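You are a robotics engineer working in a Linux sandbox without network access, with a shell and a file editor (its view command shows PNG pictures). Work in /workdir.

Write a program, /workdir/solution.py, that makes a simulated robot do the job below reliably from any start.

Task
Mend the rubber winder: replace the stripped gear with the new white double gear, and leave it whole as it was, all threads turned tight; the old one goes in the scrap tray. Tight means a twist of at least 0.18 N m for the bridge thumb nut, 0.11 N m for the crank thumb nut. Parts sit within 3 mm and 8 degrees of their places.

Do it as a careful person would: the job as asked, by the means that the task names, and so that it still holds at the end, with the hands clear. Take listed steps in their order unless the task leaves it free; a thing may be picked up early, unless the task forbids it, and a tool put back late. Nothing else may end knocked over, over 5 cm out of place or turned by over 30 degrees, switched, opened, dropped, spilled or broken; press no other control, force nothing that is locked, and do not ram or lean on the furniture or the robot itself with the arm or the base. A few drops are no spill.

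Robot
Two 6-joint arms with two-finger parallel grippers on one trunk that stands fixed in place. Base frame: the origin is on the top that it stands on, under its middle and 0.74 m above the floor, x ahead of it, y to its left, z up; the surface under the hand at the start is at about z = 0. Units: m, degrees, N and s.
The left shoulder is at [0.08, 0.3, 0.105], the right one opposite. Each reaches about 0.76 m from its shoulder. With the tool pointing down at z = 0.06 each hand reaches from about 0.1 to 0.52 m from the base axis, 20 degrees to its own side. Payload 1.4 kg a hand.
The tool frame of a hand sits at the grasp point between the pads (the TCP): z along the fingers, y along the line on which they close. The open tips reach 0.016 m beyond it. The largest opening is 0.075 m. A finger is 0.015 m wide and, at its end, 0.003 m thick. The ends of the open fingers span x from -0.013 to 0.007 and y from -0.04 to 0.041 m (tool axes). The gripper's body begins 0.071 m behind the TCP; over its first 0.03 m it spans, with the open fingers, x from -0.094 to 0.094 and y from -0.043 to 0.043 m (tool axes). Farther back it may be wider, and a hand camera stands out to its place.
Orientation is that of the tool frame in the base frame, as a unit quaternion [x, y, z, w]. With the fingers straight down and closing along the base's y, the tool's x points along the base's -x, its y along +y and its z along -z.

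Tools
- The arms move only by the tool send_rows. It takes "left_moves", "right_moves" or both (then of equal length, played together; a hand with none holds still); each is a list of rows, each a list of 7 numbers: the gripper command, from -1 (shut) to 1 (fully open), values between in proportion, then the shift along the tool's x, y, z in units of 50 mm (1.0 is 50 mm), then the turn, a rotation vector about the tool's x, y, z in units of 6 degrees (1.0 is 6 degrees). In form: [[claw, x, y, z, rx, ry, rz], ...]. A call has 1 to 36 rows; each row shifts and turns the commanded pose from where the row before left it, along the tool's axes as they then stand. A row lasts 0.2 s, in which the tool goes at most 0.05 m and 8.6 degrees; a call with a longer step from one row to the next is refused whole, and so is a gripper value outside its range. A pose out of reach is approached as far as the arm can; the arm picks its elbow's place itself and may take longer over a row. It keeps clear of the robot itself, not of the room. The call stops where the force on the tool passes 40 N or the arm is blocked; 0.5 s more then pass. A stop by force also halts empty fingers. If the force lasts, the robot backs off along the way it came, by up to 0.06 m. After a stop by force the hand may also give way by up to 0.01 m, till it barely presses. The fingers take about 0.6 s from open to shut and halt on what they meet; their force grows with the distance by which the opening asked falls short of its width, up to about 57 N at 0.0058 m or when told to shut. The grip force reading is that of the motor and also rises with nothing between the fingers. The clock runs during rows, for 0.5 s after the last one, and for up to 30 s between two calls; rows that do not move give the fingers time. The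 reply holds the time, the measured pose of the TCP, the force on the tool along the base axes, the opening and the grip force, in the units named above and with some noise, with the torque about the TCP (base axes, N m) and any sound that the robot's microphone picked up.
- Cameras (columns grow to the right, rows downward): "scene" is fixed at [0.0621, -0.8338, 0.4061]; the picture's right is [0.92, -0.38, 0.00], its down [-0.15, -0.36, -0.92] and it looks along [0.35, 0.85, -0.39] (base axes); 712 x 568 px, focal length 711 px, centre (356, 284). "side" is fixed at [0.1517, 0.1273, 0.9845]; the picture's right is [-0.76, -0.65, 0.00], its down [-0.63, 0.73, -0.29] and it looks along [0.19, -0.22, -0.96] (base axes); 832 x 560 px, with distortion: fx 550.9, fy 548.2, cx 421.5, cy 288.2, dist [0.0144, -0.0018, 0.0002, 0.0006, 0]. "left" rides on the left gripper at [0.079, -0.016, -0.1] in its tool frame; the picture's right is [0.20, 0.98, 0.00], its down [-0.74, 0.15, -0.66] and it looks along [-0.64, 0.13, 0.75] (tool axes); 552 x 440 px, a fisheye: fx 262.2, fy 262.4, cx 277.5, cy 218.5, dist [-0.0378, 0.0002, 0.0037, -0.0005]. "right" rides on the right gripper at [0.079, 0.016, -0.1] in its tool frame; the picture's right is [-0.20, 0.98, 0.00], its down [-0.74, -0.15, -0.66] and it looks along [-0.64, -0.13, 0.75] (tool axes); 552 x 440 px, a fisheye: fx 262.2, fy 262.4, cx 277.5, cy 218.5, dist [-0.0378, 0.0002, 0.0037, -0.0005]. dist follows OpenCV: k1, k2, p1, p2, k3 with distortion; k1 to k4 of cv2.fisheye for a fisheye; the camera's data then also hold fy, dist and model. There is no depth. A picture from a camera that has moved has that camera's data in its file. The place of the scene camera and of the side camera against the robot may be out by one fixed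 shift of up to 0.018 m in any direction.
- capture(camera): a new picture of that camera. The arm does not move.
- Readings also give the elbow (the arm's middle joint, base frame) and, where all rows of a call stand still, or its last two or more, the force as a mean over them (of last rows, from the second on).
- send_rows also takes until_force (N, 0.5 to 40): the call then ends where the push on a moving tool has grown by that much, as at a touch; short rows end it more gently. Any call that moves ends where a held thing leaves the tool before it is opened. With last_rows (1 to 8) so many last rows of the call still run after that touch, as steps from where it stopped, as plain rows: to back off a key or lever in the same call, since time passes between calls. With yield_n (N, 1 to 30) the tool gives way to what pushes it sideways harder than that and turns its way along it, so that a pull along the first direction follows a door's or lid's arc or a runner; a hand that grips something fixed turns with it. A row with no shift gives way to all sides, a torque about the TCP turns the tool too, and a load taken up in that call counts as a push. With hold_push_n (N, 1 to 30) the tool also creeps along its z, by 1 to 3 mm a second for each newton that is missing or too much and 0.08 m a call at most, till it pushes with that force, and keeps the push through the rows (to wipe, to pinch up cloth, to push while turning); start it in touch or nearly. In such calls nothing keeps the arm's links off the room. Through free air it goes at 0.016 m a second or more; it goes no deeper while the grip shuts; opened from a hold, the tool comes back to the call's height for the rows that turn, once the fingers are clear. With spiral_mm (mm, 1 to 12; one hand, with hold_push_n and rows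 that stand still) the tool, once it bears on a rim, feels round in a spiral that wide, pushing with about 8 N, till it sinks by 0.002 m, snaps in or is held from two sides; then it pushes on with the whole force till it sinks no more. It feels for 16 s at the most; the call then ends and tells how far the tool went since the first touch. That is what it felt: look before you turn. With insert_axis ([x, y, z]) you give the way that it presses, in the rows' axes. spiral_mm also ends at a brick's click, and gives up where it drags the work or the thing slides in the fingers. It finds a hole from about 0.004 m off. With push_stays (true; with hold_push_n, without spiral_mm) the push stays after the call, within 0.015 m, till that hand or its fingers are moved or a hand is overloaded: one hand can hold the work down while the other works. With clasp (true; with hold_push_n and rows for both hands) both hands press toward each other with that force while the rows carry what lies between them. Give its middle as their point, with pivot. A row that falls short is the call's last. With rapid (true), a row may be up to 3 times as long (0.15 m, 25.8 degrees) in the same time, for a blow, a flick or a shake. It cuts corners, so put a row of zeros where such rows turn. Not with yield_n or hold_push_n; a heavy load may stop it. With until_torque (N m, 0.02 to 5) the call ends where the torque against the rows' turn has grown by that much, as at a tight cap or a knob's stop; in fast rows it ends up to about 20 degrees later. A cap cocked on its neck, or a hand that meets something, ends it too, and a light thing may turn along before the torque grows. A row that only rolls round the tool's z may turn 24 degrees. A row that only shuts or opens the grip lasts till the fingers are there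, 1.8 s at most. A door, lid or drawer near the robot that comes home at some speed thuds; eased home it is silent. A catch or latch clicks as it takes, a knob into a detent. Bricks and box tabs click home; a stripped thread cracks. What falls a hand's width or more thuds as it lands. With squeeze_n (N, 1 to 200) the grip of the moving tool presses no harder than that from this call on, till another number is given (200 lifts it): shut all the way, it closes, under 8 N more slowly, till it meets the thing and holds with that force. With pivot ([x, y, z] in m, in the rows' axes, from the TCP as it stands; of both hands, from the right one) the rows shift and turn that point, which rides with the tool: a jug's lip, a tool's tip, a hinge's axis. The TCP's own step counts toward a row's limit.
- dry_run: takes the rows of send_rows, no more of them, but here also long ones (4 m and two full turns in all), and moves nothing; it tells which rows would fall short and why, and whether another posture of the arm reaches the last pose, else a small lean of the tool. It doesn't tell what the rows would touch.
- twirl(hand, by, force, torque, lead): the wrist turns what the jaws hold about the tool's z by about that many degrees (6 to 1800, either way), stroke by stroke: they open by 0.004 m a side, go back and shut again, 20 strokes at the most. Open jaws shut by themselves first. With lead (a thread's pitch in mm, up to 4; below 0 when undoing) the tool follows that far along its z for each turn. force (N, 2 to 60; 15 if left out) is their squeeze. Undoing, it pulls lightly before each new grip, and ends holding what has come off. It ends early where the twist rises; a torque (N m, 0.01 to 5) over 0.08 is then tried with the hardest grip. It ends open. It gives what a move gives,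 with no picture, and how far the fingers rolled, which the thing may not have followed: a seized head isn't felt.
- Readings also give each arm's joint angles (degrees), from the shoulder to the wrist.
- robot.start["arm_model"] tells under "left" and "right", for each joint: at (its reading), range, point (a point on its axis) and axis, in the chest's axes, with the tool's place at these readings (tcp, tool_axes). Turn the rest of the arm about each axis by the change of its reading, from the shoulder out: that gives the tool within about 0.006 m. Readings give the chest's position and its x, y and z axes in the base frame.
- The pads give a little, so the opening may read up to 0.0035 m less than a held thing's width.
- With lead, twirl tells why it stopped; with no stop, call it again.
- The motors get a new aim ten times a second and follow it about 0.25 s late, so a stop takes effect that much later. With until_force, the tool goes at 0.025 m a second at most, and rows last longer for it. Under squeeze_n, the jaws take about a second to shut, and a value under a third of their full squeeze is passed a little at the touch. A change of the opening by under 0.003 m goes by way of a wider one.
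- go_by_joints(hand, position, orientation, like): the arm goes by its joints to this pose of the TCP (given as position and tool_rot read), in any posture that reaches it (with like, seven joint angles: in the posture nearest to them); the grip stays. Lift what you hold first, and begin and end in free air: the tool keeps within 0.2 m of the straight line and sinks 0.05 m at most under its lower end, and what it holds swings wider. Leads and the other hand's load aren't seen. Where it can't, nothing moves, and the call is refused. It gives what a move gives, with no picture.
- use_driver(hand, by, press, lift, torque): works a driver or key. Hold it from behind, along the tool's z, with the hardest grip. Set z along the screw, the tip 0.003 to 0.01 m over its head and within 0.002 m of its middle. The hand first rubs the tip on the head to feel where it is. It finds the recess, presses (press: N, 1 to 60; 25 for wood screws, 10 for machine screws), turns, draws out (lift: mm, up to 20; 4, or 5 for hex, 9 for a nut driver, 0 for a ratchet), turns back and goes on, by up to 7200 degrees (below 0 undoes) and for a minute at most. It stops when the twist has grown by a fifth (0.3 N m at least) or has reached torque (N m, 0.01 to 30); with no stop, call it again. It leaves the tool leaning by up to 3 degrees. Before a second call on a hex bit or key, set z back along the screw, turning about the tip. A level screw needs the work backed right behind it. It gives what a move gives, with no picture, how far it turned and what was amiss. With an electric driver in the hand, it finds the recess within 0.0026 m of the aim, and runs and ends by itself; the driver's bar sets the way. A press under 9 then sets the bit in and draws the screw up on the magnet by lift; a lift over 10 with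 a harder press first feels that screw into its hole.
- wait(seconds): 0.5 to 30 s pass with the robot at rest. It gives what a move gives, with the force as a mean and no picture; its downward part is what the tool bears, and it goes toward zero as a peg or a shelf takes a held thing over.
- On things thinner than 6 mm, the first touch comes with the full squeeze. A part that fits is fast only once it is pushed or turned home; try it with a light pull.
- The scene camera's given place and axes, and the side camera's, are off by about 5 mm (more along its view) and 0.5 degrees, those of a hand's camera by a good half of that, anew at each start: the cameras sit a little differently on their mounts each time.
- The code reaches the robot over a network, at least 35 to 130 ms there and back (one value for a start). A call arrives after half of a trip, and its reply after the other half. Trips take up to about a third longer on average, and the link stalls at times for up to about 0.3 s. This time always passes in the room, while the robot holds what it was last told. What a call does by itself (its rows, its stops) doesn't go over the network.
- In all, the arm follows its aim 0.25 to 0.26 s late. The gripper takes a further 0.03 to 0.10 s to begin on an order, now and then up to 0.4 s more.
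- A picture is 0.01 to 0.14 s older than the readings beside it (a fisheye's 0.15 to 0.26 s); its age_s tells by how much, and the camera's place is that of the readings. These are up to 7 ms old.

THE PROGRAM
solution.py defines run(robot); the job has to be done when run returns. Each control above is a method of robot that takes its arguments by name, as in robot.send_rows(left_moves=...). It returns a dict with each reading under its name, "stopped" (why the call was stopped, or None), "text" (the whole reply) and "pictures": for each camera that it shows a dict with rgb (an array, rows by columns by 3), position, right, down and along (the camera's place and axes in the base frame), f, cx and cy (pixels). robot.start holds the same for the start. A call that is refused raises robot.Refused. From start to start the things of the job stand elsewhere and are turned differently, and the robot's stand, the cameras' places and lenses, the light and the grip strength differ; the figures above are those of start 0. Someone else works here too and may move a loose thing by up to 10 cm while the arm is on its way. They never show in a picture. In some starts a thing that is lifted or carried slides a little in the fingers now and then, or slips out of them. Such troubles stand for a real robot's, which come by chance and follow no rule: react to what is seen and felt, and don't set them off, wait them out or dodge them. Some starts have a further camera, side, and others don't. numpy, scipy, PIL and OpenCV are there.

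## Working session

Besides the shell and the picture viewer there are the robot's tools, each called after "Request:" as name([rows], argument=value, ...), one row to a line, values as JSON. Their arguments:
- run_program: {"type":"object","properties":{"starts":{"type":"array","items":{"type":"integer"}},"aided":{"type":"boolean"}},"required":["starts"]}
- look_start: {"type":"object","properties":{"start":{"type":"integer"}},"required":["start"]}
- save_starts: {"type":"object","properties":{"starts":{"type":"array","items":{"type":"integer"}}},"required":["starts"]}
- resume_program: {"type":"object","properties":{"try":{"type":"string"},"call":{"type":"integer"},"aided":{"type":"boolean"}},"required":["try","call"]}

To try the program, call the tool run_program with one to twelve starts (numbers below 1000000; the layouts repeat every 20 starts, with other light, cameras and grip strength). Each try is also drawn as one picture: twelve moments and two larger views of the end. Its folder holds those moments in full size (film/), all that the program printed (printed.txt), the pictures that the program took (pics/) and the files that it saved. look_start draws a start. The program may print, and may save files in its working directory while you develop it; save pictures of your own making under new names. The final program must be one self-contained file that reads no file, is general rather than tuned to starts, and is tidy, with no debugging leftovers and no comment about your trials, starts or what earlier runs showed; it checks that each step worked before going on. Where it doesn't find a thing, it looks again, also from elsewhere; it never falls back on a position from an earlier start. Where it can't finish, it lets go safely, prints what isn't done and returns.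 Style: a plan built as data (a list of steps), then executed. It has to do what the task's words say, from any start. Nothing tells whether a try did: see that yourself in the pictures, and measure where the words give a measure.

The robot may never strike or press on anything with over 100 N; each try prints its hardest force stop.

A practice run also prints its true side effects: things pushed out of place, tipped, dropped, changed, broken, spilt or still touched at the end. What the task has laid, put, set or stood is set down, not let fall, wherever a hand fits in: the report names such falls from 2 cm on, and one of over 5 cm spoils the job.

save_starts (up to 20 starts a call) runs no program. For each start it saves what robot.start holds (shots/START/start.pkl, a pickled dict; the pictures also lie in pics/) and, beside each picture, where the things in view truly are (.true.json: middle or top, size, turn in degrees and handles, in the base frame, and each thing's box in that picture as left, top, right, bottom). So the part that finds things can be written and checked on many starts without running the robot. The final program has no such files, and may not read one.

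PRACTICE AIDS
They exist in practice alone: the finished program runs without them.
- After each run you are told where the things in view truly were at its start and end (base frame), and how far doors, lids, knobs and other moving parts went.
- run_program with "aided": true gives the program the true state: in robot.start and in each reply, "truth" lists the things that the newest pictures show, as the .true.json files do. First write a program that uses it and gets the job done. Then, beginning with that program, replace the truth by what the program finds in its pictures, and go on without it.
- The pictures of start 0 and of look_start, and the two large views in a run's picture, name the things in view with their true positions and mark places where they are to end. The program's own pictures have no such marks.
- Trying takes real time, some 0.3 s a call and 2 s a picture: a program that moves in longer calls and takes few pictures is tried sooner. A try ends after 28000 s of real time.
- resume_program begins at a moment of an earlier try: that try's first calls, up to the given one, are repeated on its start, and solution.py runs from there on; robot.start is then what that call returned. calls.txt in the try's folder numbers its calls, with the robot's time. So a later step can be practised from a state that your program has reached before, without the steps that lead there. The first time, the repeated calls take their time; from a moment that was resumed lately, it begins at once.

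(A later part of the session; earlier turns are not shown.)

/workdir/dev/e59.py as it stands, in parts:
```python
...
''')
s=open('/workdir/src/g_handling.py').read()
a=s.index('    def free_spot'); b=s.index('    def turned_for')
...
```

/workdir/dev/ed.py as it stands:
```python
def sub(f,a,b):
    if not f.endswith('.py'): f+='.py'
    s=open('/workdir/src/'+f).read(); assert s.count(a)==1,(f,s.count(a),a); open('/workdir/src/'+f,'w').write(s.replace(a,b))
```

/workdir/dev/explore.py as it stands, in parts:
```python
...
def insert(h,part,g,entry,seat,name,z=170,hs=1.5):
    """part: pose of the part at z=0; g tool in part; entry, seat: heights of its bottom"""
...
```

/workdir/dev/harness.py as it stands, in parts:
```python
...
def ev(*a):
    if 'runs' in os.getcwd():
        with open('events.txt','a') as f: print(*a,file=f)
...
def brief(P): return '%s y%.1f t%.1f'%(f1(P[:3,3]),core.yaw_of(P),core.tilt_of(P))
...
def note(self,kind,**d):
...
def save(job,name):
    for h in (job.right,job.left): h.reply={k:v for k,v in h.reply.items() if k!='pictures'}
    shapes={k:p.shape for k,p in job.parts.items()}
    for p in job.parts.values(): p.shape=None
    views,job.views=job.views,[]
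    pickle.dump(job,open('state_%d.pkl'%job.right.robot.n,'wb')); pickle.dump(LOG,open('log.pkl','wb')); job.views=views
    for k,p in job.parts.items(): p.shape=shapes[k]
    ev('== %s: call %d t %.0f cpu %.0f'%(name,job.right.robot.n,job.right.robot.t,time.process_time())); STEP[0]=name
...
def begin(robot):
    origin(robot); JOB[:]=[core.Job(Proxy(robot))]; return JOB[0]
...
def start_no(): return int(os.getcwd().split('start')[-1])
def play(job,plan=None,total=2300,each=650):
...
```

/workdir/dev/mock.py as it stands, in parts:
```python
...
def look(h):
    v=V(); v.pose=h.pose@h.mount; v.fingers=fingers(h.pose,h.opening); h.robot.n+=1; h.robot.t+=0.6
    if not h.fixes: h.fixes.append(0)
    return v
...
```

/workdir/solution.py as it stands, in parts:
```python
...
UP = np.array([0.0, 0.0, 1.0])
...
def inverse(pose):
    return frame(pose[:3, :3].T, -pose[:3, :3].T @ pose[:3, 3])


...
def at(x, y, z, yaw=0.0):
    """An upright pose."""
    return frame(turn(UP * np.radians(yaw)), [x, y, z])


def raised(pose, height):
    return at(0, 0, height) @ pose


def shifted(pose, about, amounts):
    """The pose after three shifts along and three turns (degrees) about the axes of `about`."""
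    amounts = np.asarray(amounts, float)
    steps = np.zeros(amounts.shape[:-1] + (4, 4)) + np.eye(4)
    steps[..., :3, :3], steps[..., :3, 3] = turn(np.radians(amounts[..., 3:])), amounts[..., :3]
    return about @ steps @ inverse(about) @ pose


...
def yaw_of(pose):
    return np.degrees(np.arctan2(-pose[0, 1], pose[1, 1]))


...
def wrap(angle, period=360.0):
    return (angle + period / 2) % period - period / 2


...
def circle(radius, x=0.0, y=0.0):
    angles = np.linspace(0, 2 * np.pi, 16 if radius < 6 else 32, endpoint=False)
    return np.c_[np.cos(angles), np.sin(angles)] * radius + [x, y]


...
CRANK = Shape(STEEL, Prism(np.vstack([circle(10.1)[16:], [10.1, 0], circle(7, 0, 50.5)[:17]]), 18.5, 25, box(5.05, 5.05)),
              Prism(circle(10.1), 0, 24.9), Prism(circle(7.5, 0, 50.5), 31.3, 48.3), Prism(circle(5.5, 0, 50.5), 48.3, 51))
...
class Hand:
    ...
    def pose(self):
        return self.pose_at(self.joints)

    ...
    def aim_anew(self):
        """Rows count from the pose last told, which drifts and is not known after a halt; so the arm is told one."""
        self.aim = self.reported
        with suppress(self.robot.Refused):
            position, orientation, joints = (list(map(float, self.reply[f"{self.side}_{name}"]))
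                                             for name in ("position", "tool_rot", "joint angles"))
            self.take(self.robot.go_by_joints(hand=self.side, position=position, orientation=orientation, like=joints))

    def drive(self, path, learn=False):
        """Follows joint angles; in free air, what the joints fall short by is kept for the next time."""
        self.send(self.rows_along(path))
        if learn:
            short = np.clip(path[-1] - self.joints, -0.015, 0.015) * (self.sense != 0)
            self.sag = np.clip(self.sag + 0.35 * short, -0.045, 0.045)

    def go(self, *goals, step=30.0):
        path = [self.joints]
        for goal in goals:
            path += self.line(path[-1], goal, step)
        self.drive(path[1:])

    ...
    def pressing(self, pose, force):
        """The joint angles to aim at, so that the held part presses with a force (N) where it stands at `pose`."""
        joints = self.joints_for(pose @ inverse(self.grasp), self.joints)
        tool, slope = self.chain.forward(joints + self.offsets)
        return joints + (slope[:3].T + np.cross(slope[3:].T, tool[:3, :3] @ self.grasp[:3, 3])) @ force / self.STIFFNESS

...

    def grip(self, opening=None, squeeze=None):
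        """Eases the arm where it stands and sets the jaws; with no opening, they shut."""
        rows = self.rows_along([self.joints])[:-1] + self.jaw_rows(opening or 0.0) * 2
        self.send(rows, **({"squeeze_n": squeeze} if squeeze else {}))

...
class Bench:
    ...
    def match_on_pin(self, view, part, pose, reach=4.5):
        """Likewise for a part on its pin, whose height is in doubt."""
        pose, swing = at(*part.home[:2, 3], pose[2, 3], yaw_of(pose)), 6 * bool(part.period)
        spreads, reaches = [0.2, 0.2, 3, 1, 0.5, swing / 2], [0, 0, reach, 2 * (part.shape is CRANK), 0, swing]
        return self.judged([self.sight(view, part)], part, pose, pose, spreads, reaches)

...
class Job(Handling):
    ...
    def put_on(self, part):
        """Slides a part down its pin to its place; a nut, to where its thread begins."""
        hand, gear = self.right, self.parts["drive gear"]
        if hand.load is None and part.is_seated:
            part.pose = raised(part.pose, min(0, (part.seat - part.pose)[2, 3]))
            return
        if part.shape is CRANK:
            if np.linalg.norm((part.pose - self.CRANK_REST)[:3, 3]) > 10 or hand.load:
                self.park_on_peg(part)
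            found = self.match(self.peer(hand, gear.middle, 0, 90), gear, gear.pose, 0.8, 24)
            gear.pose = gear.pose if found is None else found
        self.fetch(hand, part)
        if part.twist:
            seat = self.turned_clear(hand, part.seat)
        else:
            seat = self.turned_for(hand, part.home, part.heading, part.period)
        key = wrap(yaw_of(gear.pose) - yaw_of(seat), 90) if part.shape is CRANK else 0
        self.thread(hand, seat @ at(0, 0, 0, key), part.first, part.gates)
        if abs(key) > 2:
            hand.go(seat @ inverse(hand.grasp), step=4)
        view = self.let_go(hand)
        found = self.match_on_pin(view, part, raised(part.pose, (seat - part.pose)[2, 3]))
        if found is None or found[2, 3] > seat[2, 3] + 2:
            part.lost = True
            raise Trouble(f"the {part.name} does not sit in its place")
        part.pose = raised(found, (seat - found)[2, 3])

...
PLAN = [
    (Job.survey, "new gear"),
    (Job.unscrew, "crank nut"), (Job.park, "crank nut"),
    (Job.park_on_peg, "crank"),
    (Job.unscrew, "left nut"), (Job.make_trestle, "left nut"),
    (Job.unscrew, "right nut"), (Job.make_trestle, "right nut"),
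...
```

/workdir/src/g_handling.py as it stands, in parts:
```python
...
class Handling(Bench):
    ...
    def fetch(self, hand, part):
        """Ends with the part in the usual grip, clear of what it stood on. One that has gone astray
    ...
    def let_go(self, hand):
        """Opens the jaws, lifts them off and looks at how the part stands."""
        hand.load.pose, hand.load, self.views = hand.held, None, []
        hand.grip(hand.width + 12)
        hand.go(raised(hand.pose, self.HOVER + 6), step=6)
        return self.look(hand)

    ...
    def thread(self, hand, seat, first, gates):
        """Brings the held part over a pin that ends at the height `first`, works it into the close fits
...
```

```bash
cd /workdir/dev; cat > e62.py <<'E'
from ed import sub
sub('d_hand','''    def grip(self, opening=None, squeeze=None):''','''    def wobble(self, pose, tilt):
        """Presses the held part down where it stands at `pose`, tipping it once all round by `tilt` degrees."""
        tips = np.pad(circle(tilt)[::3], [(2, 2), (0, 0)])
        self.drive([self.pressing(shifted(pose, at(*pose[:3, 3]), [0, 0, 0, *tip, 0]), -10 * UP) for tip in tips])

    def grip(self, opening=None, squeeze=None):''')
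s=open('/workdir/src/g_handling.py').read().rstrip('\n')+'''

    def press_home(self, hand, seat):
        """Presses the held part down the last of its shank, then turns it, and the shank with it, to the pose `seat`."""
        for tilt in (0, 1.5, 2, 2, 2, 2):
            found = self.match_on_pin(hand.look(), hand.load, hand.held)
            if found is None:
                break
            turned = wrap(yaw_of(found) - yaw_of(seat))
            hand.note("say", text=f"HOME high {(found - seat)[2, 3]:.1f} turned {turned:.1f} F {hand.reply['right_wrist_force']}")
            if (found - seat)[2, 3] > 1.5:
                hand.wobble(seat @ at(0, 0, 0, turned), tilt)
            elif abs(turned) > 1.5:
                hand.go(shifted(hand.pose, seat, [0, 0, 0, 0, 0, -turned]), step=4)
            else:
                break
'''
open('/workdir/src/g_handling.py','w').write(s)
sub('h_job','''        if abs(key) > 2:
            hand.go(seat @ inverse(hand.grasp), step=4)
''','''        if part.shape is CRANK:
            self.press_home(hand, seat)
''')
E
python e62.py; grep -n "def circle" -A4 ../src/*.py
cat > sol_crank.py <<'E'
import sys; sys.path.insert(0,'/workdir/dev')
from harness import *
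def run(robot):
    c=core; r=np.random.default_rng(start_no()); job=begin(robot)
    if not play(job,c.PLAN[:3]): return
    hand=job.right; part=job.parts['crank']; LIMIT[0]=1e9; key=0.0
    for k in range(7):
        if hand.robot.n>250: break
        STEP[0]='loop %d'%k; ev('-- loop',k)
        try:
            if hand.load is None: hand.aim_anew()
            job.fetch(hand,part)
            seat=c.shifted(part.home@c.at(0,0,0,key),c.raised(part.home,20),[0,0,0,*r.normal(0,0.7,2),0])
            job.thread(hand,seat,part.first,part.gates)
            aim=0.0 if k%2 else r.uniform(-6,6); ev('AIM %.1f'%aim)
            job.press_home(hand,part.home@c.at(0,0,0,aim))
            view=job.let_go(hand); found=job.match_on_pin(view,part,part.home@c.at(0,0,0,aim))
            ev('RESULT aim %.1f'%aim,None if found is None else brief(found))
            if found is None: part.lost=True
            else: part.pose=found; key=c.yaw_of(found)
        except c.Trouble as e:
            ev('TROUBLE',e)
            if hand.load is None: break
    save(job,'end')
E
cp sol_crank.py ../solution.py; cd ..; timeout 200 python dev/mock.py 0 2>&1 | tail -5
```

```text
../src/c_shape.py:3:def circle(radius, x=0.0, y=0.0):
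../src/c_shape.py-4-    angles = np.linspace(0, 2 * np.pi, 16 if radius < 6 else 32, endpoint=False)
../src/c_shape.py-5-    return np.c_[np.cos(angles), np.sin(angles)] * radius + [x, y]
../src/c_shape.py-6-
../src/c_shape.py-7-
   grip bridge rel yaw 45 lean 8 usual True
   grip crank rel yaw 39 lean 17 usual True
   grip old gear rel yaw 41 lean 8 usual True
0 [-295. -130.] t 1215 calls 536 cpu 17 new gear(-82,-235,y-99) crank nut(79,-130,y-19) left nut(75,-251,y-53) right nut(-18,-288,y3) bridge(28,-269,y-68) spacer(-121,19,y-29) drive gear(-82,-140,y-23) old gear(-101,119,y-20)
```

```bash
cd /workdir/dev; python -c "
from ed import sub
sub('d_hand','circle(tilt)[::3]','circle(tilt)')"
```

```text
(no output)
```

Request:
run_program(starts=[201,210,234,236,237,209,232,215,202,219,211,226], aided=true)

```text
start 201: the program ran to its end; ended at 469 s after 264 calls; force stops 0; side effects: none; picture: runs/031_start201/film.png
truly, at the start (base frame, m): pinion middle [0.355, -0.02, 0.068], turned -90.0 degrees; white double gear middle [0.328, -0.324, 0.019], turned -54.0 degrees; drive gear middle [0.355, -0.1, 0.082], turned -90.0 degrees; gear bridge middle [0.355, -0.071, 0.086], turned -90.0 degrees; crank middle [0.355, -0.074, 0.115], turned -90.0 degrees; bridge thumb nut middle [0.355, 0.006, 0.096], turned -90.0 degrees; bridge thumb nut middle [0.355, -0.148, 0.096], turned -90.0 degrees; crank thumb nut middle [0.355, -0.1, 0.123], turned -90.0 degrees; stripped gear middle [0.355, -0.06, 0.063], turned -90.0 degrees; scrap tray top [0.325, 0.26, 0.013], turned -90.0 degrees; scrap tray middle [0.325, 0.26, 0.022], turned -90.0 degrees; winder frame middle [0.355, -0.07, 0.071], turned -90.0 degrees; winder board middle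 [0.395, -0.07, 0.014], turned -90.0 degrees; ring weight middle [0.335, -0.61, 0.01], turned -90.0 degrees; ring weight middle [0.27, -0.61, 0.01], turned -90.0 degrees; winder leaflet middle [0.685, -0.07, 0.133], turned -90.0 degrees
truly, at the end (base frame, m): pinion middle [0.355, -0.02, 0.068], turned -93.0 degrees; white double gear middle [0.328, -0.324, 0.019], turned -54.0 degrees; drive gear middle [0.355, -0.1, 0.082], turned -93.0 degrees; gear bridge middle [0.355, -0.071, 0.086], turned -90.0 degrees; crank middle [0.356, -0.074, 0.115], turned -93.0 degrees; bridge thumb nut middle [0.355, 0.006, 0.096], turned -90.0 degrees; bridge thumb nut middle [0.355, -0.148, 0.096], turned -90.0 degrees; crank thumb nut middle [0.384, -0.24, 0.016], turned 36.0 degrees; stripped gear middle [0.355, -0.06, 0.063], turned -87.0 degrees; scrap tray top [0.325, 0.26, 0.013], turned -90.0 degrees; winder frame middle [0.355, -0.07, 0.071], turned -90.0 degrees; scrap tray middle [0.325, 0.26, 0.022], turned -90.0 degrees; winder board middle [0.395, -0.07, 0.014], turned -90.0 degrees; winder leaflet middle [0.685, -0.07, 0.133], turned -90.0 degrees
done 180.7 cpu 13

start 210: the program ran to its end; ended at 471 s after 256 calls; force stops 0; side effects: none; picture: runs/031_start210/film.png
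truly, at the start (base frame, m): pinion middle [0.305, -0.12, 0.068], turned -90.0 degrees; white double gear middle [0.318, -0.362, 0.019], turned 99.0 degrees; drive gear middle [0.305, -0.2, 0.082], turned -90.0 degrees; gear bridge middle [0.305, -0.171, 0.086], turned -90.0 degrees; crank middle [0.305, -0.174, 0.115], turned -90.0 degrees; bridge thumb nut middle [0.305, -0.094, 0.096], turned -90.0 degrees; bridge thumb nut middle [0.305, -0.248, 0.096], turned -90.0 degrees; crank thumb nut middle [0.305, -0.2, 0.123], turned -90.0 degrees; stripped gear middle [0.305, -0.16, 0.063], turned -90.0 degrees; scrap tray top [0.275, 0.16, 0.013], turned -90.0 degrees; winder board middle [0.345, -0.17, 0.014], turned -90.0 degrees; winder frame middle [0.305, -0.17, 0.071], turned -90.0 degrees; scrap tray middle [0.275, 0.16, 0.022], turned -90.0 degrees; winder leaflet middle [0.635, -0.17, 0.133], turned -90.0 degrees; ring weight middle [0.285, -0.71, 0.01], turned -90.0 degrees
truly, at the end (base frame, m): pinion middle [0.305, -0.12, 0.068], turned -89.0 degrees; white double gear middle [0.318, -0.362, 0.019], turned 99.0 degrees; drive gear middle [0.305, -0.2, 0.082], turned -87.0 degrees; gear bridge middle [0.305, -0.171, 0.086], turned -90.0 degrees; crank middle [0.304, -0.174, 0.115], turned -87.0 degrees; bridge thumb nut middle [0.305, -0.094, 0.096], turned -90.0 degrees; bridge thumb nut middle [0.305, -0.248, 0.096], turned -90.0 degrees; crank thumb nut middle [0.412, -0.24, 0.016], turned 31.0 degrees; stripped gear middle [0.305, -0.16, 0.063], turned -93.0 degrees; scrap tray top [0.275, 0.16, 0.013], turned -90.0 degrees; winder frame middle [0.305, -0.17, 0.071], turned -90.0 degrees; winder board middle [0.345, -0.17, 0.014], turned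 -90.0 degrees; scrap tray middle [0.275, 0.16, 0.022], turned -90.0 degrees; winder leaflet middle [0.635, -0.17, 0.133], turned -90.0 degrees
done 182.2 cpu 13

start 234: the program ran to its end; ended at 499 s after 265 calls; force stops 0; side effects: winder crank is still touched; picture: runs/031_start234/film.png
truly, at the start (base frame, m): pinion middle [0.355, -0.12, 0.068], turned -90.0 degrees; white double gear middle [0.263, -0.35, 0.019], turned 12.0 degrees; drive gear middle [0.355, -0.2, 0.082], turned -90.0 degrees; gear bridge middle [0.355, -0.171, 0.086], turned -90.0 degrees; crank middle [0.355, -0.174, 0.115], turned -90.0 degrees; bridge thumb nut middle [0.355, -0.094, 0.096], turned -90.0 degrees; bridge thumb nut middle [0.355, -0.248, 0.096], turned -90.0 degrees; crank thumb nut middle [0.355, -0.2, 0.123], turned -90.0 degrees; stripped gear middle [0.355, -0.16, 0.063], turned -90.0 degrees; scrap tray top [0.325, 0.16, 0.013], turned -90.0 degrees; winder frame middle [0.355, -0.17, 0.071], turned -90.0 degrees; winder board middle [0.395, -0.17, 0.014], turned -90.0 degrees; scrap tray middle [0.325, 0.16, 0.022], turned -90.0 degrees; winder leaflet middle [0.685, -0.17, 0.133], turned -90.0 degrees; ring weight middle [0.335, -0.71, 0.01], turned -90.0 degrees; ring weight middle [0.27, -0.71, 0.01], turned -90.0 degrees
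truly, at the end (base frame, m): pinion middle [0.355, -0.12, 0.068], turned -91.0 degrees; white double gear middle [0.263, -0.35, 0.019], turned 12.0 degrees; drive gear middle [0.355, -0.2, 0.082], turned -90.0 degrees; gear bridge middle [0.355, -0.171, 0.086], turned -90.0 degrees; crank middle [0.359, -0.173, 0.137], turned -92.0 degrees; bridge thumb nut middle [0.355, -0.094, 0.096], turned -90.0 degrees; bridge thumb nut middle [0.355, -0.248, 0.096], turned -90.0 degrees; crank thumb nut middle [0.434, -0.3, 0.016], turned 28.0 degrees; stripped gear middle [0.355, -0.16, 0.063], turned -87.0 degrees; scrap tray top [0.325, 0.16, 0.013], turned -90.0 degrees; winder frame middle [0.355, -0.17, 0.071], turned -90.0 degrees; winder board middle [0.395, -0.17, 0.014], turned -90.0 degrees; scrap tray middle [0.325, 0.16, 0.022], turned -90.0 degrees; winder leaflet middle [0.685, -0.17, 0.133], turned -90.0 degrees
done 176.1 cpu 13

start 236: the program ran to its end; ended at 463 s after 264 calls; force stops 0; side effects: none; picture: runs/031_start236/film.png
truly, at the start (base frame, m): pinion middle [0.355, -0.12, 0.068], turned -90.0 degrees; white double gear middle [0.27, -0.384, 0.019], turned 99.0 degrees; drive gear middle [0.355, -0.2, 0.082], turned -90.0 degrees; spacer collar middle [0.355, -0.16, 0.078], turned -90.0 degrees; gear bridge middle [0.355, -0.171, 0.086], turned -90.0 degrees; crank middle [0.355, -0.174, 0.115], turned -90.0 degrees; bridge thumb nut middle [0.355, -0.094, 0.096], turned -90.0 degrees; bridge thumb nut middle [0.355, -0.248, 0.096], turned -90.0 degrees; crank thumb nut middle [0.355, -0.2, 0.123], turned -90.0 degrees; stripped gear middle [0.355, -0.16, 0.063], turned -90.0 degrees; scrap tray top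 [0.325, 0.16, 0.013], turned -90.0 degrees; winder frame middle [0.355, -0.17, 0.071], turned -90.0 degrees; winder board middle [0.395, -0.17, 0.014], turned -90.0 degrees; scrap tray middle [0.325, 0.16, 0.022], turned -90.0 degrees; winder leaflet middle [0.685, -0.17, 0.133], turned -90.0 degrees; ring weight middle [0.335, -0.71, 0.01], turned -90.0 degrees
truly, at the end (base frame, m): pinion middle [0.355, -0.12, 0.068], turned -90.0 degrees; white double gear middle [0.27, -0.384, 0.019], turned 99.0 degrees; drive gear middle [0.355, -0.2, 0.082], turned -92.0 degrees; spacer collar middle [0.355, -0.16, 0.078], turned -88.0 degrees; gear bridge middle [0.355, -0.171, 0.086], turned -90.0 degrees; crank middle [0.356, -0.174, 0.115], turned -92.0 degrees; bridge thumb nut middle [0.355, -0.094, 0.096], turned -90.0 degrees; bridge thumb nut middle [0.355, -0.248, 0.096], turned -90.0 degrees; crank thumb nut middle [0.433, -0.309, 0.016], turned 23.0 degrees; stripped gear middle [0.355, -0.16, 0.063], turned -88.0 degrees; scrap tray top [0.325, 0.16, 0.013], turned -90.0 degrees; winder frame middle [0.355, -0.17, 0.071], turned -90.0 degrees; winder board middle [0.395, -0.17, 0.014], turned -90.0 degrees; scrap tray middle [0.325, 0.16, 0.022], turned -90.0 degrees; winder leaflet middle [0.685, -0.17, 0.133], turned -90.0 degrees
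done 178.9 cpu 13

start 237: the program ran to its end; ended at 442 s after 258 calls; force stops 0; side effects: none; picture: runs/031_start237/film.png
truly, at the start (base frame, m): pinion middle [0.305, -0.12, 0.068], turned -90.0 degrees; white double gear middle [0.319, -0.442, 0.019], turned 95.0 degrees; drive gear middle [0.305, -0.2, 0.082], turned -90.0 degrees; gear bridge middle [0.305, -0.171, 0.086], turned -90.0 degrees; crank middle [0.305, -0.174, 0.115], turned -90.0 degrees; bridge thumb nut middle [0.305, -0.094, 0.096], turned -90.0 degrees; bridge thumb nut middle [0.305, -0.248, 0.096], turned -90.0 degrees; crank thumb nut middle [0.305, -0.2, 0.123], turned -90.0 degrees; stripped gear middle [0.305, -0.16, 0.063], turned -90.0 degrees; scrap tray top [0.275, 0.16, 0.013], turned -90.0 degrees; winder board middle [0.345, -0.17, 0.014], turned -90.0 degrees; winder frame middle [0.305, -0.17, 0.071], turned -90.0 degrees; scrap tray middle [0.275, 0.16, 0.022], turned -90.0 degrees; winder leaflet middle [0.635, -0.17, 0.133], turned -90.0 degrees; ring weight middle [0.285, -0.71, 0.01], turned -90.0 degrees
truly, at the end (base frame, m): pinion middle [0.305, -0.12, 0.068], turned -90.0 degrees; white double gear middle [0.319, -0.442, 0.019], turned 95.0 degrees; drive gear middle [0.305, -0.2, 0.082], turned -90.0 degrees; gear bridge middle [0.305, -0.171, 0.086], turned -90.0 degrees; crank middle [0.305, -0.174, 0.115], turned -90.0 degrees; bridge thumb nut middle [0.305, -0.094, 0.096], turned -90.0 degrees; bridge thumb nut middle [0.305, -0.248, 0.096], turned -90.0 degrees; crank thumb nut middle [0.434, -0.19, 0.016], turned 46.0 degrees; stripped gear middle [0.305, -0.16, 0.063], turned -88.0 degrees; scrap tray top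 [0.275, 0.16, 0.013], turned -90.0 degrees; winder frame middle [0.305, -0.17, 0.071], turned -90.0 degrees; winder board middle [0.345, -0.17, 0.014], turned -90.0 degrees; scrap tray middle [0.275, 0.16, 0.022], turned -90.0 degrees; winder leaflet middle [0.635, -0.17, 0.133], turned -90.0 degrees
done 187.0 cpu 14

start 209: the program ran to its end; ended at 497 s after 265 calls; force stops 0; side effects: none; picture: runs/031_start209/film.png
truly, at the start (base frame, m): pinion middle [0.355, -0.17, 0.068], turned -90.0 degrees; white double gear middle [0.326, -0.377, 0.019], turned 69.0 degrees; drive gear middle [0.355, -0.25, 0.082], turned -90.0 degrees; spacer collar middle [0.355, -0.21, 0.078], turned -90.0 degrees; gear bridge middle [0.355, -0.221, 0.086], turned -90.0 degrees; crank middle [0.355, -0.224, 0.115], turned -90.0 degrees; bridge thumb nut middle [0.355, -0.144, 0.096], turned -90.0 degrees; bridge thumb nut middle [0.355, -0.298, 0.096], turned -90.0 degrees; crank thumb nut middle [0.355, -0.25, 0.123], turned -90.0 degrees; stripped gear middle [0.355, -0.21, 0.063], turned -90.0 degrees; scrap tray top [0.325, 0.11, 0.013], turned -90.0 degrees; winder frame middle [0.355, -0.22, 0.071], turned -90.0 degrees; winder board middle [0.395, -0.22, 0.014], turned -90.0 degrees; scrap tray middle [0.325, 0.11, 0.022], turned -90.0 degrees; winder leaflet middle [0.685, -0.22, 0.133], turned -90.0 degrees
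truly, at the end (base frame, m): pinion middle [0.355, -0.17, 0.068], turned -92.0 degrees; white double gear middle [0.326, -0.377, 0.019], turned 69.0 degrees; drive gear middle [0.355, -0.25, 0.082], turned -91.0 degrees; spacer collar middle [0.355, -0.21, 0.078], turned -87.0 degrees; gear bridge middle [0.355, -0.221, 0.086], turned -90.0 degrees; crank middle [0.356, -0.224, 0.115], turned -91.0 degrees; bridge thumb nut middle [0.355, -0.144, 0.096], turned -90.0 degrees; bridge thumb nut middle [0.355, -0.298, 0.096], turned -90.0 degrees; crank thumb nut middle [0.412, -0.38, 0.016], turned 21.0 degrees; stripped gear middle [0.355, -0.21, 0.063], turned -87.0 degrees; scrap tray top [0.325, 0.11, 0.013], turned -90.0 degrees; winder frame middle [0.355, -0.22, 0.071], turned -90.0 degrees; winder board middle [0.395, -0.22, 0.014], turned -90.0 degrees; scrap tray middle [0.325, 0.11, 0.022], turned -90.0 degrees; winder leaflet middle [0.685, -0.22, 0.133], turned -90.0 degrees
done 178.5 cpu 13

start 232: the program ran to its end; ended at 490 s after 281 calls; force stops 0; side effects: none; picture: runs/031_start232/film.png
truly, at the start (base frame, m): pinion middle [0.355, -0.12, 0.068], turned -90.0 degrees; white double gear middle [0.237, -0.364, 0.019], turned 10.0 degrees; drive gear middle [0.355, -0.2, 0.082], turned -90.0 degrees; gear bridge middle [0.355, -0.171, 0.086], turned -90.0 degrees; crank middle [0.355, -0.174, 0.115], turned -90.0 degrees; bridge thumb nut middle [0.355, -0.094, 0.096], turned -90.0 degrees; bridge thumb nut middle [0.355, -0.248, 0.096], turned -90.0 degrees; crank thumb nut middle [0.355, -0.2, 0.123], turned -90.0 degrees; stripped gear middle [0.355, -0.16, 0.063], turned -90.0 degrees; scrap tray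 top [0.325, 0.16, 0.013], turned -90.0 degrees; winder frame middle [0.355, -0.17, 0.071], turned -90.0 degrees; winder board middle [0.395, -0.17, 0.014], turned -90.0 degrees; scrap tray middle [0.325, 0.16, 0.022], turned -90.0 degrees; winder leaflet middle [0.685, -0.17, 0.133], turned -90.0 degrees; ring weight middle [0.335, -0.71, 0.01], turned -90.0 degrees; ring weight middle [0.27, -0.71, 0.01], turned -90.0 degrees
truly, at the end (base frame, m): pinion middle [0.355, -0.12, 0.068], turned -101.0 degrees; white double gear middle [0.237, -0.364, 0.019], turned 10.0 degrees; drive gear middle [0.355, -0.2, 0.082], turned -90.0 degrees; gear bridge middle [0.355, -0.171, 0.086], turned -90.0 degrees; crank middle [0.355, -0.174, 0.115], turned -90.0 degrees; bridge thumb nut middle [0.355, -0.094, 0.096], turned -90.0 degrees; bridge thumb nut middle [0.355, -0.248, 0.096], turned -90.0 degrees; crank thumb nut middle [0.432, -0.311, 0.016], turned 24.0 degrees; stripped gear middle [0.355, -0.16, 0.063], turned -87.0 degrees; scrap tray top [0.325, 0.16, 0.013], turned -90.0 degrees; winder frame middle [0.355, -0.17, 0.071], turned -90.0 degrees; winder board middle [0.395, -0.17, 0.014], turned -90.0 degrees; scrap tray middle [0.325, 0.16, 0.022], turned -90.0 degrees; winder leaflet middle [0.685, -0.17, 0.133], turned -90.0 degrees
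done 175.8 cpu 13

start 215: the program ran to its end; ended at 396 s after 217 calls; force stops 0; side effects: none; picture: runs/031_start215/film.png
truly, at the start (base frame, m): pinion middle [0.305, -0.02, 0.068], turned -90.0 degrees; white double gear middle [0.307, -0.319, 0.019], turned -168.0 degrees; drive gear middle [0.305, -0.1, 0.082], turned -90.0 degrees; gear bridge middle [0.305, -0.071, 0.086], turned -90.0 degrees; crank middle [0.305, -0.074, 0.115], turned -90.0 degrees; bridge thumb nut middle [0.305, 0.006, 0.096], turned -90.0 degrees; bridge thumb nut middle [0.305, -0.148, 0.096], turned -90.0 degrees; crank thumb nut middle [0.305, -0.1, 0.123], turned -90.0 degrees; stripped gear middle [0.305, -0.06, 0.063], turned -90.0 degrees; scrap tray top [0.275, 0.26, 0.013], turned -90.0 degrees; scrap tray middle [0.275, 0.26, 0.022], turned -90.0 degrees; winder board middle [0.345, -0.07, 0.014], turned -90.0 degrees; winder frame middle [0.305, -0.07, 0.071], turned -90.0 degrees; winder leaflet middle [0.635, -0.07, 0.133], turned -90.0 degrees; ring weight middle [0.285, -0.61, 0.01], turned -90.0 degrees; ring weight middle [0.22, -0.61, 0.01], turned -90.0 degrees
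truly, at the end (base frame, m): pinion middle [0.305, -0.02, 0.068], turned -89.0 degrees; white double gear middle [0.307, -0.319, 0.019], turned -168.0 degrees; drive gear middle [0.305, -0.1, 0.082], turned -92.0 degrees; gear bridge middle [0.305, -0.071, 0.086], turned -90.0 degrees; crank middle [0.306, -0.074, 0.115], turned -92.0 degrees; bridge thumb nut middle [0.305, 0.006, 0.096], turned -90.0 degrees; bridge thumb nut middle [0.305, -0.148, 0.096], turned -90.0 degrees; crank thumb nut middle [0.413, -0.171, 0.016], turned 18.0 degrees; stripped gear middle [0.305, -0.06, 0.063], turned -90.0 degrees; scrap tray top [0.275, 0.26, 0.013], turned -90.0 degrees; winder frame middle [0.305, -0.07, 0.071], turned -90.0 degrees; winder board middle [0.345, -0.07, 0.014], turned -90.0 degrees; scrap tray middle [0.275, 0.26, 0.022], turned -90.0 degrees; winder leaflet middle [0.635, -0.07, 0.133], turned -90.0 degrees
done 176.3 cpu 13

start 202: the program ran to its end; ended at 480 s after 273 calls; force stops 0; side effects: none; picture: runs/031_start202/film.png
truly, at the start (base frame, m): pinion middle [0.305, -0.12, 0.068], turned -90.0 degrees; white double gear middle [0.303, -0.381, 0.019], turned -56.0 degrees; drive gear middle [0.305, -0.2, 0.082], turned -90.0 degrees; gear bridge middle [0.305, -0.171, 0.086], turned -90.0 degrees; crank middle [0.305, -0.174, 0.115], turned -90.0 degrees; bridge thumb nut middle [0.305, -0.094, 0.096], turned -90.0 degrees; bridge thumb nut middle [0.305, -0.248, 0.096], turned -90.0 degrees; crank thumb nut middle [0.305, -0.2, 0.123], turned -90.0 degrees; stripped gear middle [0.305, -0.16, 0.063], turned -90.0 degrees; scrap tray top [0.275, 0.16, 0.013], turned -90.0 degrees; winder board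 middle [0.345, -0.17, 0.014], turned -90.0 degrees; winder frame middle [0.305, -0.17, 0.071], turned -90.0 degrees; scrap tray middle [0.275, 0.16, 0.022], turned -90.0 degrees; winder leaflet middle [0.635, -0.17, 0.133], turned -90.0 degrees; ring weight middle [0.285, -0.71, 0.01], turned -90.0 degrees
truly, at the end (base frame, m): pinion middle [0.305, -0.12, 0.068], turned -90.0 degrees; white double gear middle [0.303, -0.381, 0.019], turned -56.0 degrees; drive gear middle [0.305, -0.2, 0.082], turned -91.0 degrees; gear bridge middle [0.305, -0.171, 0.086], turned -90.0 degrees; crank middle [0.306, -0.174, 0.115], turned -91.0 degrees; bridge thumb nut middle [0.305, -0.094, 0.096], turned -90.0 degrees; bridge thumb nut middle [0.305, -0.248, 0.096], turned -90.0 degrees; crank thumb nut middle [0.415, -0.242, 0.016], turned 37.0 degrees; stripped gear middle [0.305, -0.16, 0.063], turned -90.0 degrees; scrap tray top [0.275, 0.16, 0.013], turned -90.0 degrees; winder frame middle [0.305, -0.17, 0.071], turned -90.0 degrees; winder board middle [0.345, -0.17, 0.014], turned -90.0 degrees; scrap tray middle [0.275, 0.16, 0.022], turned -90.0 degrees; winder leaflet middle [0.635, -0.17, 0.133], turned -90.0 degrees
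done 176.3 cpu 13

start 219: the program ran to its end; ended at 446 s after 255 calls; force stops 0; side effects: none; picture: runs/031_start219/film.png
truly, at the start (base frame, m): pinion middle [0.355, -0.02, 0.068], turned -90.0 degrees; white double gear middle [0.28, -0.248, 0.019], turned -109.0 degrees; drive gear middle [0.355, -0.1, 0.082], turned -90.0 degrees; gear bridge middle [0.355, -0.071, 0.086], turned -90.0 degrees; crank middle [0.355, -0.074, 0.115], turned -90.0 degrees; bridge thumb nut middle [0.355, 0.006, 0.096], turned -90.0 degrees; bridge thumb nut middle [0.355, -0.148, 0.096], turned -90.0 degrees; crank thumb nut middle [0.355, -0.1, 0.123], turned -90.0 degrees; stripped gear middle [0.355, -0.06, 0.063], turned -90.0 degrees; scrap tray top [0.325, 0.26, 0.013], turned -90.0 degrees; scrap tray middle [0.325, 0.26, 0.022], turned -90.0 degrees; winder frame middle [0.355, -0.07, 0.071], turned -90.0 degrees; winder board middle [0.395, -0.07, 0.014], turned -90.0 degrees; ring weight middle [0.335, -0.61, 0.01], turned -90.0 degrees; winder leaflet middle [0.685, -0.07, 0.133], turned -90.0 degrees; ring weight middle [0.27, -0.61, 0.01], turned -90.0 degrees
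truly, at the end (base frame, m): pinion middle [0.355, -0.02, 0.068], turned -90.0 degrees; white double gear middle [0.28, -0.248, 0.019], turned -109.0 degrees; drive gear middle [0.355, -0.1, 0.082], turned -92.0 degrees; gear bridge middle [0.355, -0.071, 0.086], turned -90.0 degrees; crank middle [0.356, -0.074, 0.115], turned -92.0 degrees; bridge thumb nut middle [0.355, 0.006, 0.096], turned -90.0 degrees; bridge thumb nut middle [0.355, -0.148, 0.096], turned -90.0 degrees; crank thumb nut middle [0.398, -0.241, 0.016], turned 39.0 degrees; stripped gear middle [0.355, -0.06, 0.063], turned -88.0 degrees; scrap tray top [0.325, 0.26, 0.013], turned -90.0 degrees; winder frame middle [0.355, -0.07, 0.071], turned -90.0 degrees; scrap tray middle [0.325, 0.26, 0.022], turned -90.0 degrees; winder board middle [0.395, -0.07, 0.014], turned -90.0 degrees; winder leaflet middle [0.685, -0.07, 0.133], turned -90.0 degrees
done 172.4 cpu 12

start 211: the program ran to its end; ended at 470 s after 261 calls; force stops 0; side effects: none; picture: runs/031_start211/film.png
truly, at the start (base frame, m): pinion middle [0.355, -0.17, 0.068], turned -90.0 degrees; white double gear middle [0.324, -0.479, 0.019], turned -117.0 degrees; drive gear middle [0.355, -0.25, 0.082], turned -90.0 degrees; gear bridge middle [0.355, -0.221, 0.086], turned -90.0 degrees; crank middle [0.355, -0.224, 0.115], turned -90.0 degrees; bridge thumb nut middle [0.355, -0.144, 0.096], turned -90.0 degrees; bridge thumb nut middle [0.355, -0.298, 0.096], turned -90.0 degrees; crank thumb nut middle [0.355, -0.25, 0.123], turned -90.0 degrees; stripped gear middle [0.355, -0.21, 0.063], turned -90.0 degrees; scrap tray top [0.325, 0.11, 0.013], turned -90.0 degrees; winder frame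 middle [0.355, -0.22, 0.071], turned -90.0 degrees; winder board middle [0.395, -0.22, 0.014], turned -90.0 degrees; scrap tray middle [0.325, 0.11, 0.022], turned -90.0 degrees; winder leaflet middle [0.685, -0.22, 0.133], turned -90.0 degrees
truly, at the end (base frame, m): pinion middle [0.355, -0.17, 0.068], turned -96.0 degrees; white double gear middle [0.324, -0.479, 0.019], turned -117.0 degrees; drive gear middle [0.355, -0.25, 0.082], turned -91.0 degrees; gear bridge middle [0.355, -0.221, 0.086], turned -90.0 degrees; crank middle [0.355, -0.224, 0.115], turned -91.0 degrees; bridge thumb nut middle [0.355, -0.144, 0.096], turned -90.0 degrees; bridge thumb nut middle [0.355, -0.298, 0.096], turned -90.0 degrees; crank thumb nut middle [0.422, -0.37, 0.016], turned 16.0 degrees; stripped gear middle [0.355, -0.21, 0.063], turned -86.0 degrees; scrap tray top [0.325, 0.11, 0.013], turned -90.0 degrees; winder frame middle [0.355, -0.22, 0.071], turned -90.0 degrees; winder board middle [0.395, -0.22, 0.014], turned -90.0 degrees; scrap tray middle [0.325, 0.11, 0.022], turned -90.0 degrees; winder leaflet middle [0.685, -0.22, 0.133], turned -90.0 degrees
done 179.3 cpu 13

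start 226: the program ran to its end; ended at 462 s after 255 calls; force stops 0; side effects: none; picture: runs/031_start226/film.png
truly, at the start (base frame, m): pinion middle [0.355, -0.12, 0.068], turned -90.0 degrees; white double gear middle [0.232, -0.269, 0.019], turned 118.0 degrees; drive gear middle [0.355, -0.2, 0.082], turned -90.0 degrees; gear bridge middle [0.355, -0.171, 0.086], turned -90.0 degrees; crank middle [0.355, -0.174, 0.115], turned -90.0 degrees; bridge thumb nut middle [0.355, -0.094, 0.096], turned -90.0 degrees; bridge thumb nut middle [0.355, -0.248, 0.096], turned -90.0 degrees; crank thumb nut middle [0.355, -0.2, 0.123], turned -90.0 degrees; stripped gear middle [0.355, -0.16, 0.063], turned -90.0 degrees; scrap tray top [0.325, 0.16, 0.013], turned -90.0 degrees; winder frame middle [0.355, -0.17, 0.071], turned -90.0 degrees; winder board middle [0.395, -0.17, 0.014], turned -90.0 degrees; scrap tray middle [0.325, 0.16, 0.022], turned -90.0 degrees; winder leaflet middle [0.685, -0.17, 0.133], turned -90.0 degrees; ring weight middle [0.335, -0.71, 0.01], turned -90.0 degrees; ring weight middle [0.27, -0.71, 0.01], turned -90.0 degrees
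truly, at the end (base frame, m): pinion middle [0.355, -0.12, 0.068], turned -90.0 degrees; white double gear middle [0.232, -0.269, 0.019], turned 118.0 degrees; drive gear middle [0.355, -0.2, 0.082], turned -88.0 degrees; gear bridge middle [0.355, -0.171, 0.086], turned -90.0 degrees; crank middle [0.354, -0.174, 0.115], turned -88.0 degrees; bridge thumb nut middle [0.355, -0.094, 0.096], turned -90.0 degrees; bridge thumb nut middle [0.355, -0.248, 0.096], turned -90.0 degrees; crank thumb nut middle [0.432, -0.31, 0.016], turned 26.0 degrees; stripped gear middle [0.355, -0.16, 0.063], turned -89.0 degrees; scrap tray top [0.325, 0.16, 0.013], turned -90.0 degrees; winder frame middle [0.355, -0.17, 0.071], turned -90.0 degrees; winder board middle [0.395, -0.17, 0.014], turned -90.0 degrees; scrap tray middle [0.325, 0.16, 0.022], turned -90.0 degrees; winder leaflet middle [0.685, -0.17, 0.133], turned -90.0 degrees
done 183.8 cpu 13
```

```bash
cd /workdir; cp sol_029.py solution.py; for d in runs/031_start*; do echo "#${d##*start}"; grep -h "HOME\|RESULT\|TROUBLE\|WINDER" $d/events.txt | sed -E 's/^[0-9]+ HOME high ([-0-9.]+) turned ([-0-9.]+).*/(\1,\2)/' | tr '\n' ' ' | sed -E 's/RESULT aim ([-0-9.]+) \[[-0-9.]+ [-0-9.]+ ([-0-9.]+)\] y([-0-9.]+) t[0-9.]+/=> aim \1 z\2 y\3\n/g'; echo; done
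```

```text
#201
(0.4,0.9) => aim -0.1 z90.2 y-0.3
 (0.6,-1.4) => aim 0.0 z90.4 y-2.1
 (0.4,-2.1) (0.3,0.2) => aim 0.5 z90.0 y-2.2
 (0.0,-2.7) (0.0,-0.4) => aim 0.0 z90.5 y-3.0
 (0.6,1.3) => aim -4.1 z90.0 y-3.2
 (-0.0,-3.3) (0.0,-0.2) => aim 0.0 z89.9 y-2.4
 (0.5,0.4) => aim -3.5 z89.9 y-2.9
 
#202
(0.5,-2.9) (0.5,-0.6) => aim 3.8 z90.0 y1.4
 (0.1,2.0) (0.0,-0.1) => aim 0.0 z90.2 y-0.3
 (0.6,-4.5) (0.3,-0.4) => aim 4.0 z89.9 y1.7
 (0.4,2.0) (0.4,0.2) => aim 0.0 z90.0 y0.1
 (3.4,-1.0) (3.2,-0.8) (-0.0,-0.9) => aim 0.3 z90.0 y-0.5
 (0.4,-0.9) => aim 0.0 z90.0 y-0.5
 (0.4,0.2) => aim -0.6 z90.1 y-0.6
 
#209
(2.7,-3.1) (2.6,-3.5) (0.2,-3.9) (0.5,-0.6) => aim 2.2 z90.0 y0.3
 (0.5,0.8) => aim 0.0 z90.2 y0.6
 (3.0,-2.3) (2.8,-1.6) (3.1,-1.8) (0.2,-2.1) (0.1,0.0) => aim 2.5 z90.1 y0.7
 (0.1,0.5) => aim 0.0 z90.2 y-0.1
 (3.0,3.7) (0.3,4.3) (0.3,0.3) => aim -5.4 z90.1 y-2.7
 (0.6,-2.9) (0.4,0.1) => aim 0.0 z90.2 y-0.9
 
#210
(2.9,-0.3) (2.9,0.5) (0.3,0.1) => aim -1.0 z90.1 y-1.4
 (0.6,-3.1) (0.9,-2.2) (0.7,0.9) => aim 0.0 z90.1 y1.7
 (3.1,1.2) (3.0,1.8) (0.0,1.1) => aim -0.5 z90.2 y0.5
 (0.4,0.9) => aim 0.0 z90.0 y0.7
 (0.3,-3.8) (0.2,-0.3) => aim 4.5 z90.1 y2.3
 (3.3,1.4) (-0.0,1.7) (0.1,0.4) => aim 0.0 z90.1 y0.1
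 (0.3,-5.2) (0.4,-0.7) => aim 5.8 z90.1 y3.1
 
#211
(0.1,3.9) (0.2,0.4) => aim -3.5 z90.0 y-1.6
 (0.3,-1.6) (0.3,-0.1) => aim 0.0 z90.0 y-1.1
 (0.2,-1.8) (0.2,0.1) => aim 0.8 z90.1 y-1.0
 (2.9,-1.6) (2.7,-1.1) (0.0,-1.3) => aim 0.0 z90.0 y-1.7
 (3.1,-2.4) (0.2,-2.0) (0.2,-0.1) => aim 0.3 z90.1 y-1.9
 (2.8,-2.1) (2.7,-1.9) (-0.0,-2.1) (-0.1,-0.4) => aim 0.0 z90.1 y-0.9
 
#215
(0.4,-6.7) (0.5,-0.7) => aim 5.9 z90.0 y3.4
 (0.5,4.1) (0.5,0.6) => aim 0.0 z90.3 y0.7
 (0.4,0.2) => aim 1.0 z90.1 y-0.6
 (3.2,-1.3) (2.8,-1.2) (0.1,-1.6) (-0.1,-0.3) => aim 0.0 z89.8 y-0.8
 (0.4,2.8) (0.5,1.2) => aim -3.4 z89.8 y-2.6
 TROUBLE the crank is not where it was 
#219
(2.9,-4.5) (3.0,-4.5) (0.2,-4.4) (0.3,-1.2) => aim 3.7 z90.0 y0.5
 (0.4,0.6) => aim 0.0 z90.1 y-0.4
 (-0.2,3.7) (0.1,0.7) => aim -3.9 z90.0 y-1.5
 (0.4,-2.5) (0.3,-0.1) => aim 0.0 z89.8 y-1.8
 (0.1,-0.9) => aim -0.4 z90.1 y-1.9
 (0.3,-1.7) (0.2,-0.2) => aim 0.0 z89.9 y-2.7
 
#226
(-0.1,-5.7) (-0.1,-0.3) => aim 5.4 z90.0 y1.5
 (0.1,2.1) (1.3,0.5) => aim 0.0 z90.1 y-0.8
 (0.1,4.8) (0.8,0.6) => aim -5.4 z90.1 y-2.5
 (0.4,-1.7) (0.4,-0.1) => aim 0.0 z90.1 y-1.2
 (3.1,-4.5) (2.8,-4.3) (0.0,-4.4) (0.1,-0.6) => aim 2.8 z89.9 y0.1
 (0.2,0.0) => aim 0.0 z90.0 y-0.9
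 (0.2,-5.2) (0.3,-0.4) => aim 4.8 z90.1 y1.9
 
#232
(0.3,-0.8) 93 WINDER [ 0.1  -1.63] -0.02 => aim 0.6 z91.1 y-0.4
 (1.0,-0.3) => aim 0.0 z91.4 y-1.4
 (0.9,0.2) => aim -1.6 z91.2 y-2.1
 (1.0,-2.9) (1.1,-0.2) => aim 0.0 z91.4 y-2.5
 (1.0,-0.7) => aim -2.1 z91.2 y-3.1
 (4.1,-3.0) (4.0,-3.0) (1.0,-3.7) (0.8,-0.5) => aim 0.0 z91.4 y-1.5
 (1.3,-4.7) (1.4,-0.7) => aim 3.3 z91.0 y0.3
 
#234
(0.2,2.9) (0.2,0.7) => aim -2.6 z90.2 y-1.5
 (3.3,-1.8) (2.9,-1.5) (0.3,-1.7) (0.3,-0.5) => aim 0.0 z90.3 y-2.1
 (0.6,2.3) (1.0,0.4) => aim -3.9 z90.3 y-2.6
 (0.3,-2.3) (0.3,-0.3) => aim 0.0 z90.0 y-0.7
 (2.9,2.3) (-0.1,2.8) (-0.0,0.6) => aim -3.9 z90.2 y-2.9
 (0.6,-2.3) (0.7,0.3) => aim 0.0 z90.1 y-0.5
 TROUBLE the crank does not go onto its pin 
#236
(0.3,-5.0) (0.0,-0.7) => aim 5.0 z89.9 y1.1
 (0.0,0.3) => aim 0.0 z89.9 y-0.5
 (2.7,-2.3) (2.8,-2.3) (0.1,-2.8) (-0.1,-0.4) => aim 1.0 z90.0 y-0.2
 (0.4,-0.0) => aim 0.0 z90.1 y-0.8
 (-0.0,2.0) (0.0,0.5) => aim -3.4 z90.1 y-1.6
 (0.2,-1.2) => aim 0.0 z89.9 y-1.9
 (0.2,-3.5) (0.1,-0.7) => aim 1.5 z89.8 y-1.8
 
#237
(0.5,4.0) (1.5,0.9) => aim -3.5 z89.9 y-1.9
 (0.3,-1.7) (0.5,-0.3) => aim 0.0 z89.9 y-0.3
 (-0.1,2.8) (-0.0,0.3) => aim -3.2 z90.0 y-1.5
 (0.4,-1.2) => aim 0.0 z89.9 y-1.9
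 (0.2,3.3) (0.2,0.6) => aim -5.3 z90.0 y-2.3
 (0.4,-2.0) (0.5,-0.4) => aim 0.0 z89.9 y-0.5
 
```

```bash
cd /workdir/dev; cat > e63.py <<'E'
from ed import sub
s=open('/workdir/src/g_handling.py').read()
s=s[:s.index('    def press_home')]+'''    def press_home(self, hand, seat):
        """Presses the held crank down the last of its shank, then turns it, and the gears with it,
        to the pose `seat` and a little beyond, since the gears spring back."""
        for tilt in (1.5, 2, 2, 2):
            found = self.match_on_pin(hand.look(), hand.load, hand.held)
            pose = hand.held if found is None else found
            turned = wrap(yaw_of(pose) - yaw_of(seat))
            hand.note("say", text=f"HOME high {(pose - seat)[2, 3]:.1f} turned {turned:.1f}")
            if (pose - seat)[2, 3] < 1.5:
                break
            hand.wobble(seat @ at(0, 0, 0, turned), tilt)
        if abs(turned) > 2:
            hand.go(shifted(hand.pose, seat, [0, 0, 0, 0, 0, -turned - 3 * np.sign(turned)]), step=4)
'''
open('/workdir/src/g_handling.py','w').write(s)
E
python e63.py; cd ..; python dev/build.py; python dev/unused.py; diff sol_029.py solution.py; for n in 2 9 15; do timeout 200 python dev/mock.py $n 2>&1 | tail -1 | cut -c1-80; done; cp solution.py sol_032.py; rm -rf src_032; cp -r src src_032
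```

```text
1912 lines, longest 134
once ELBOW
unused squeezed opening
888a889,893
>     def wobble(self, pose, tilt):
>         """Presses the held part down where it stands at `pose`, tipping it once all round by `tilt` degrees."""
>         tips = np.pad(circle(tilt), [(2, 2), (0, 0)])
>         self.drive([self.pressing(shifted(pose, at(*pose[:3, 3]), [0, 0, 0, *tip, 0]), -10 * UP) for tip in tips])
> 
1560a1566,1578
>     def press_home(self, hand, seat):
>         """Presses the held crank down the last of its shank, then turns it, and the gears with it,
>         to the pose `seat` and a little beyond, since the gears spring back."""
>         for tilt in (1.5, 2, 2, 2):
>             found = self.match_on_pin(hand.look(), hand.load, hand.held)
>             pose = hand.held if found is None else found
>             turned = wrap(yaw_of(pose) - yaw_of(seat))
>             if (pose - seat)[2, 3] < 1.5:
>                 break
>             hand.wobble(seat @ at(0, 0, 0, turned), tilt)
>         if abs(turned) > 2:
>             hand.go(shifted(hand.pose, seat, [0, 0, 0, 0, 0, -turned - 3 * np.sign(turned)]), step=4)
> 
1702,1703c1720,1721
<         if abs(key) > 2:
<             hand.go(seat @ inverse(hand.grasp), step=4)
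---
>         if part.shape is CRANK:
>             self.press_home(hand, seat)
2 [-245. -130.] t 1226 calls 536 cpu 17 new gear(-2,-211,y34) crank nut(109,-70,
9 [-295.  -80.] t 1233 calls 533 cpu 18 new gear(-29,-157,y159) crank nut(69,-14
15 [-245. -230.] t 1246 calls 550 cpu 17 new gear(2,-249,y-78) crank nut(99,-100
```

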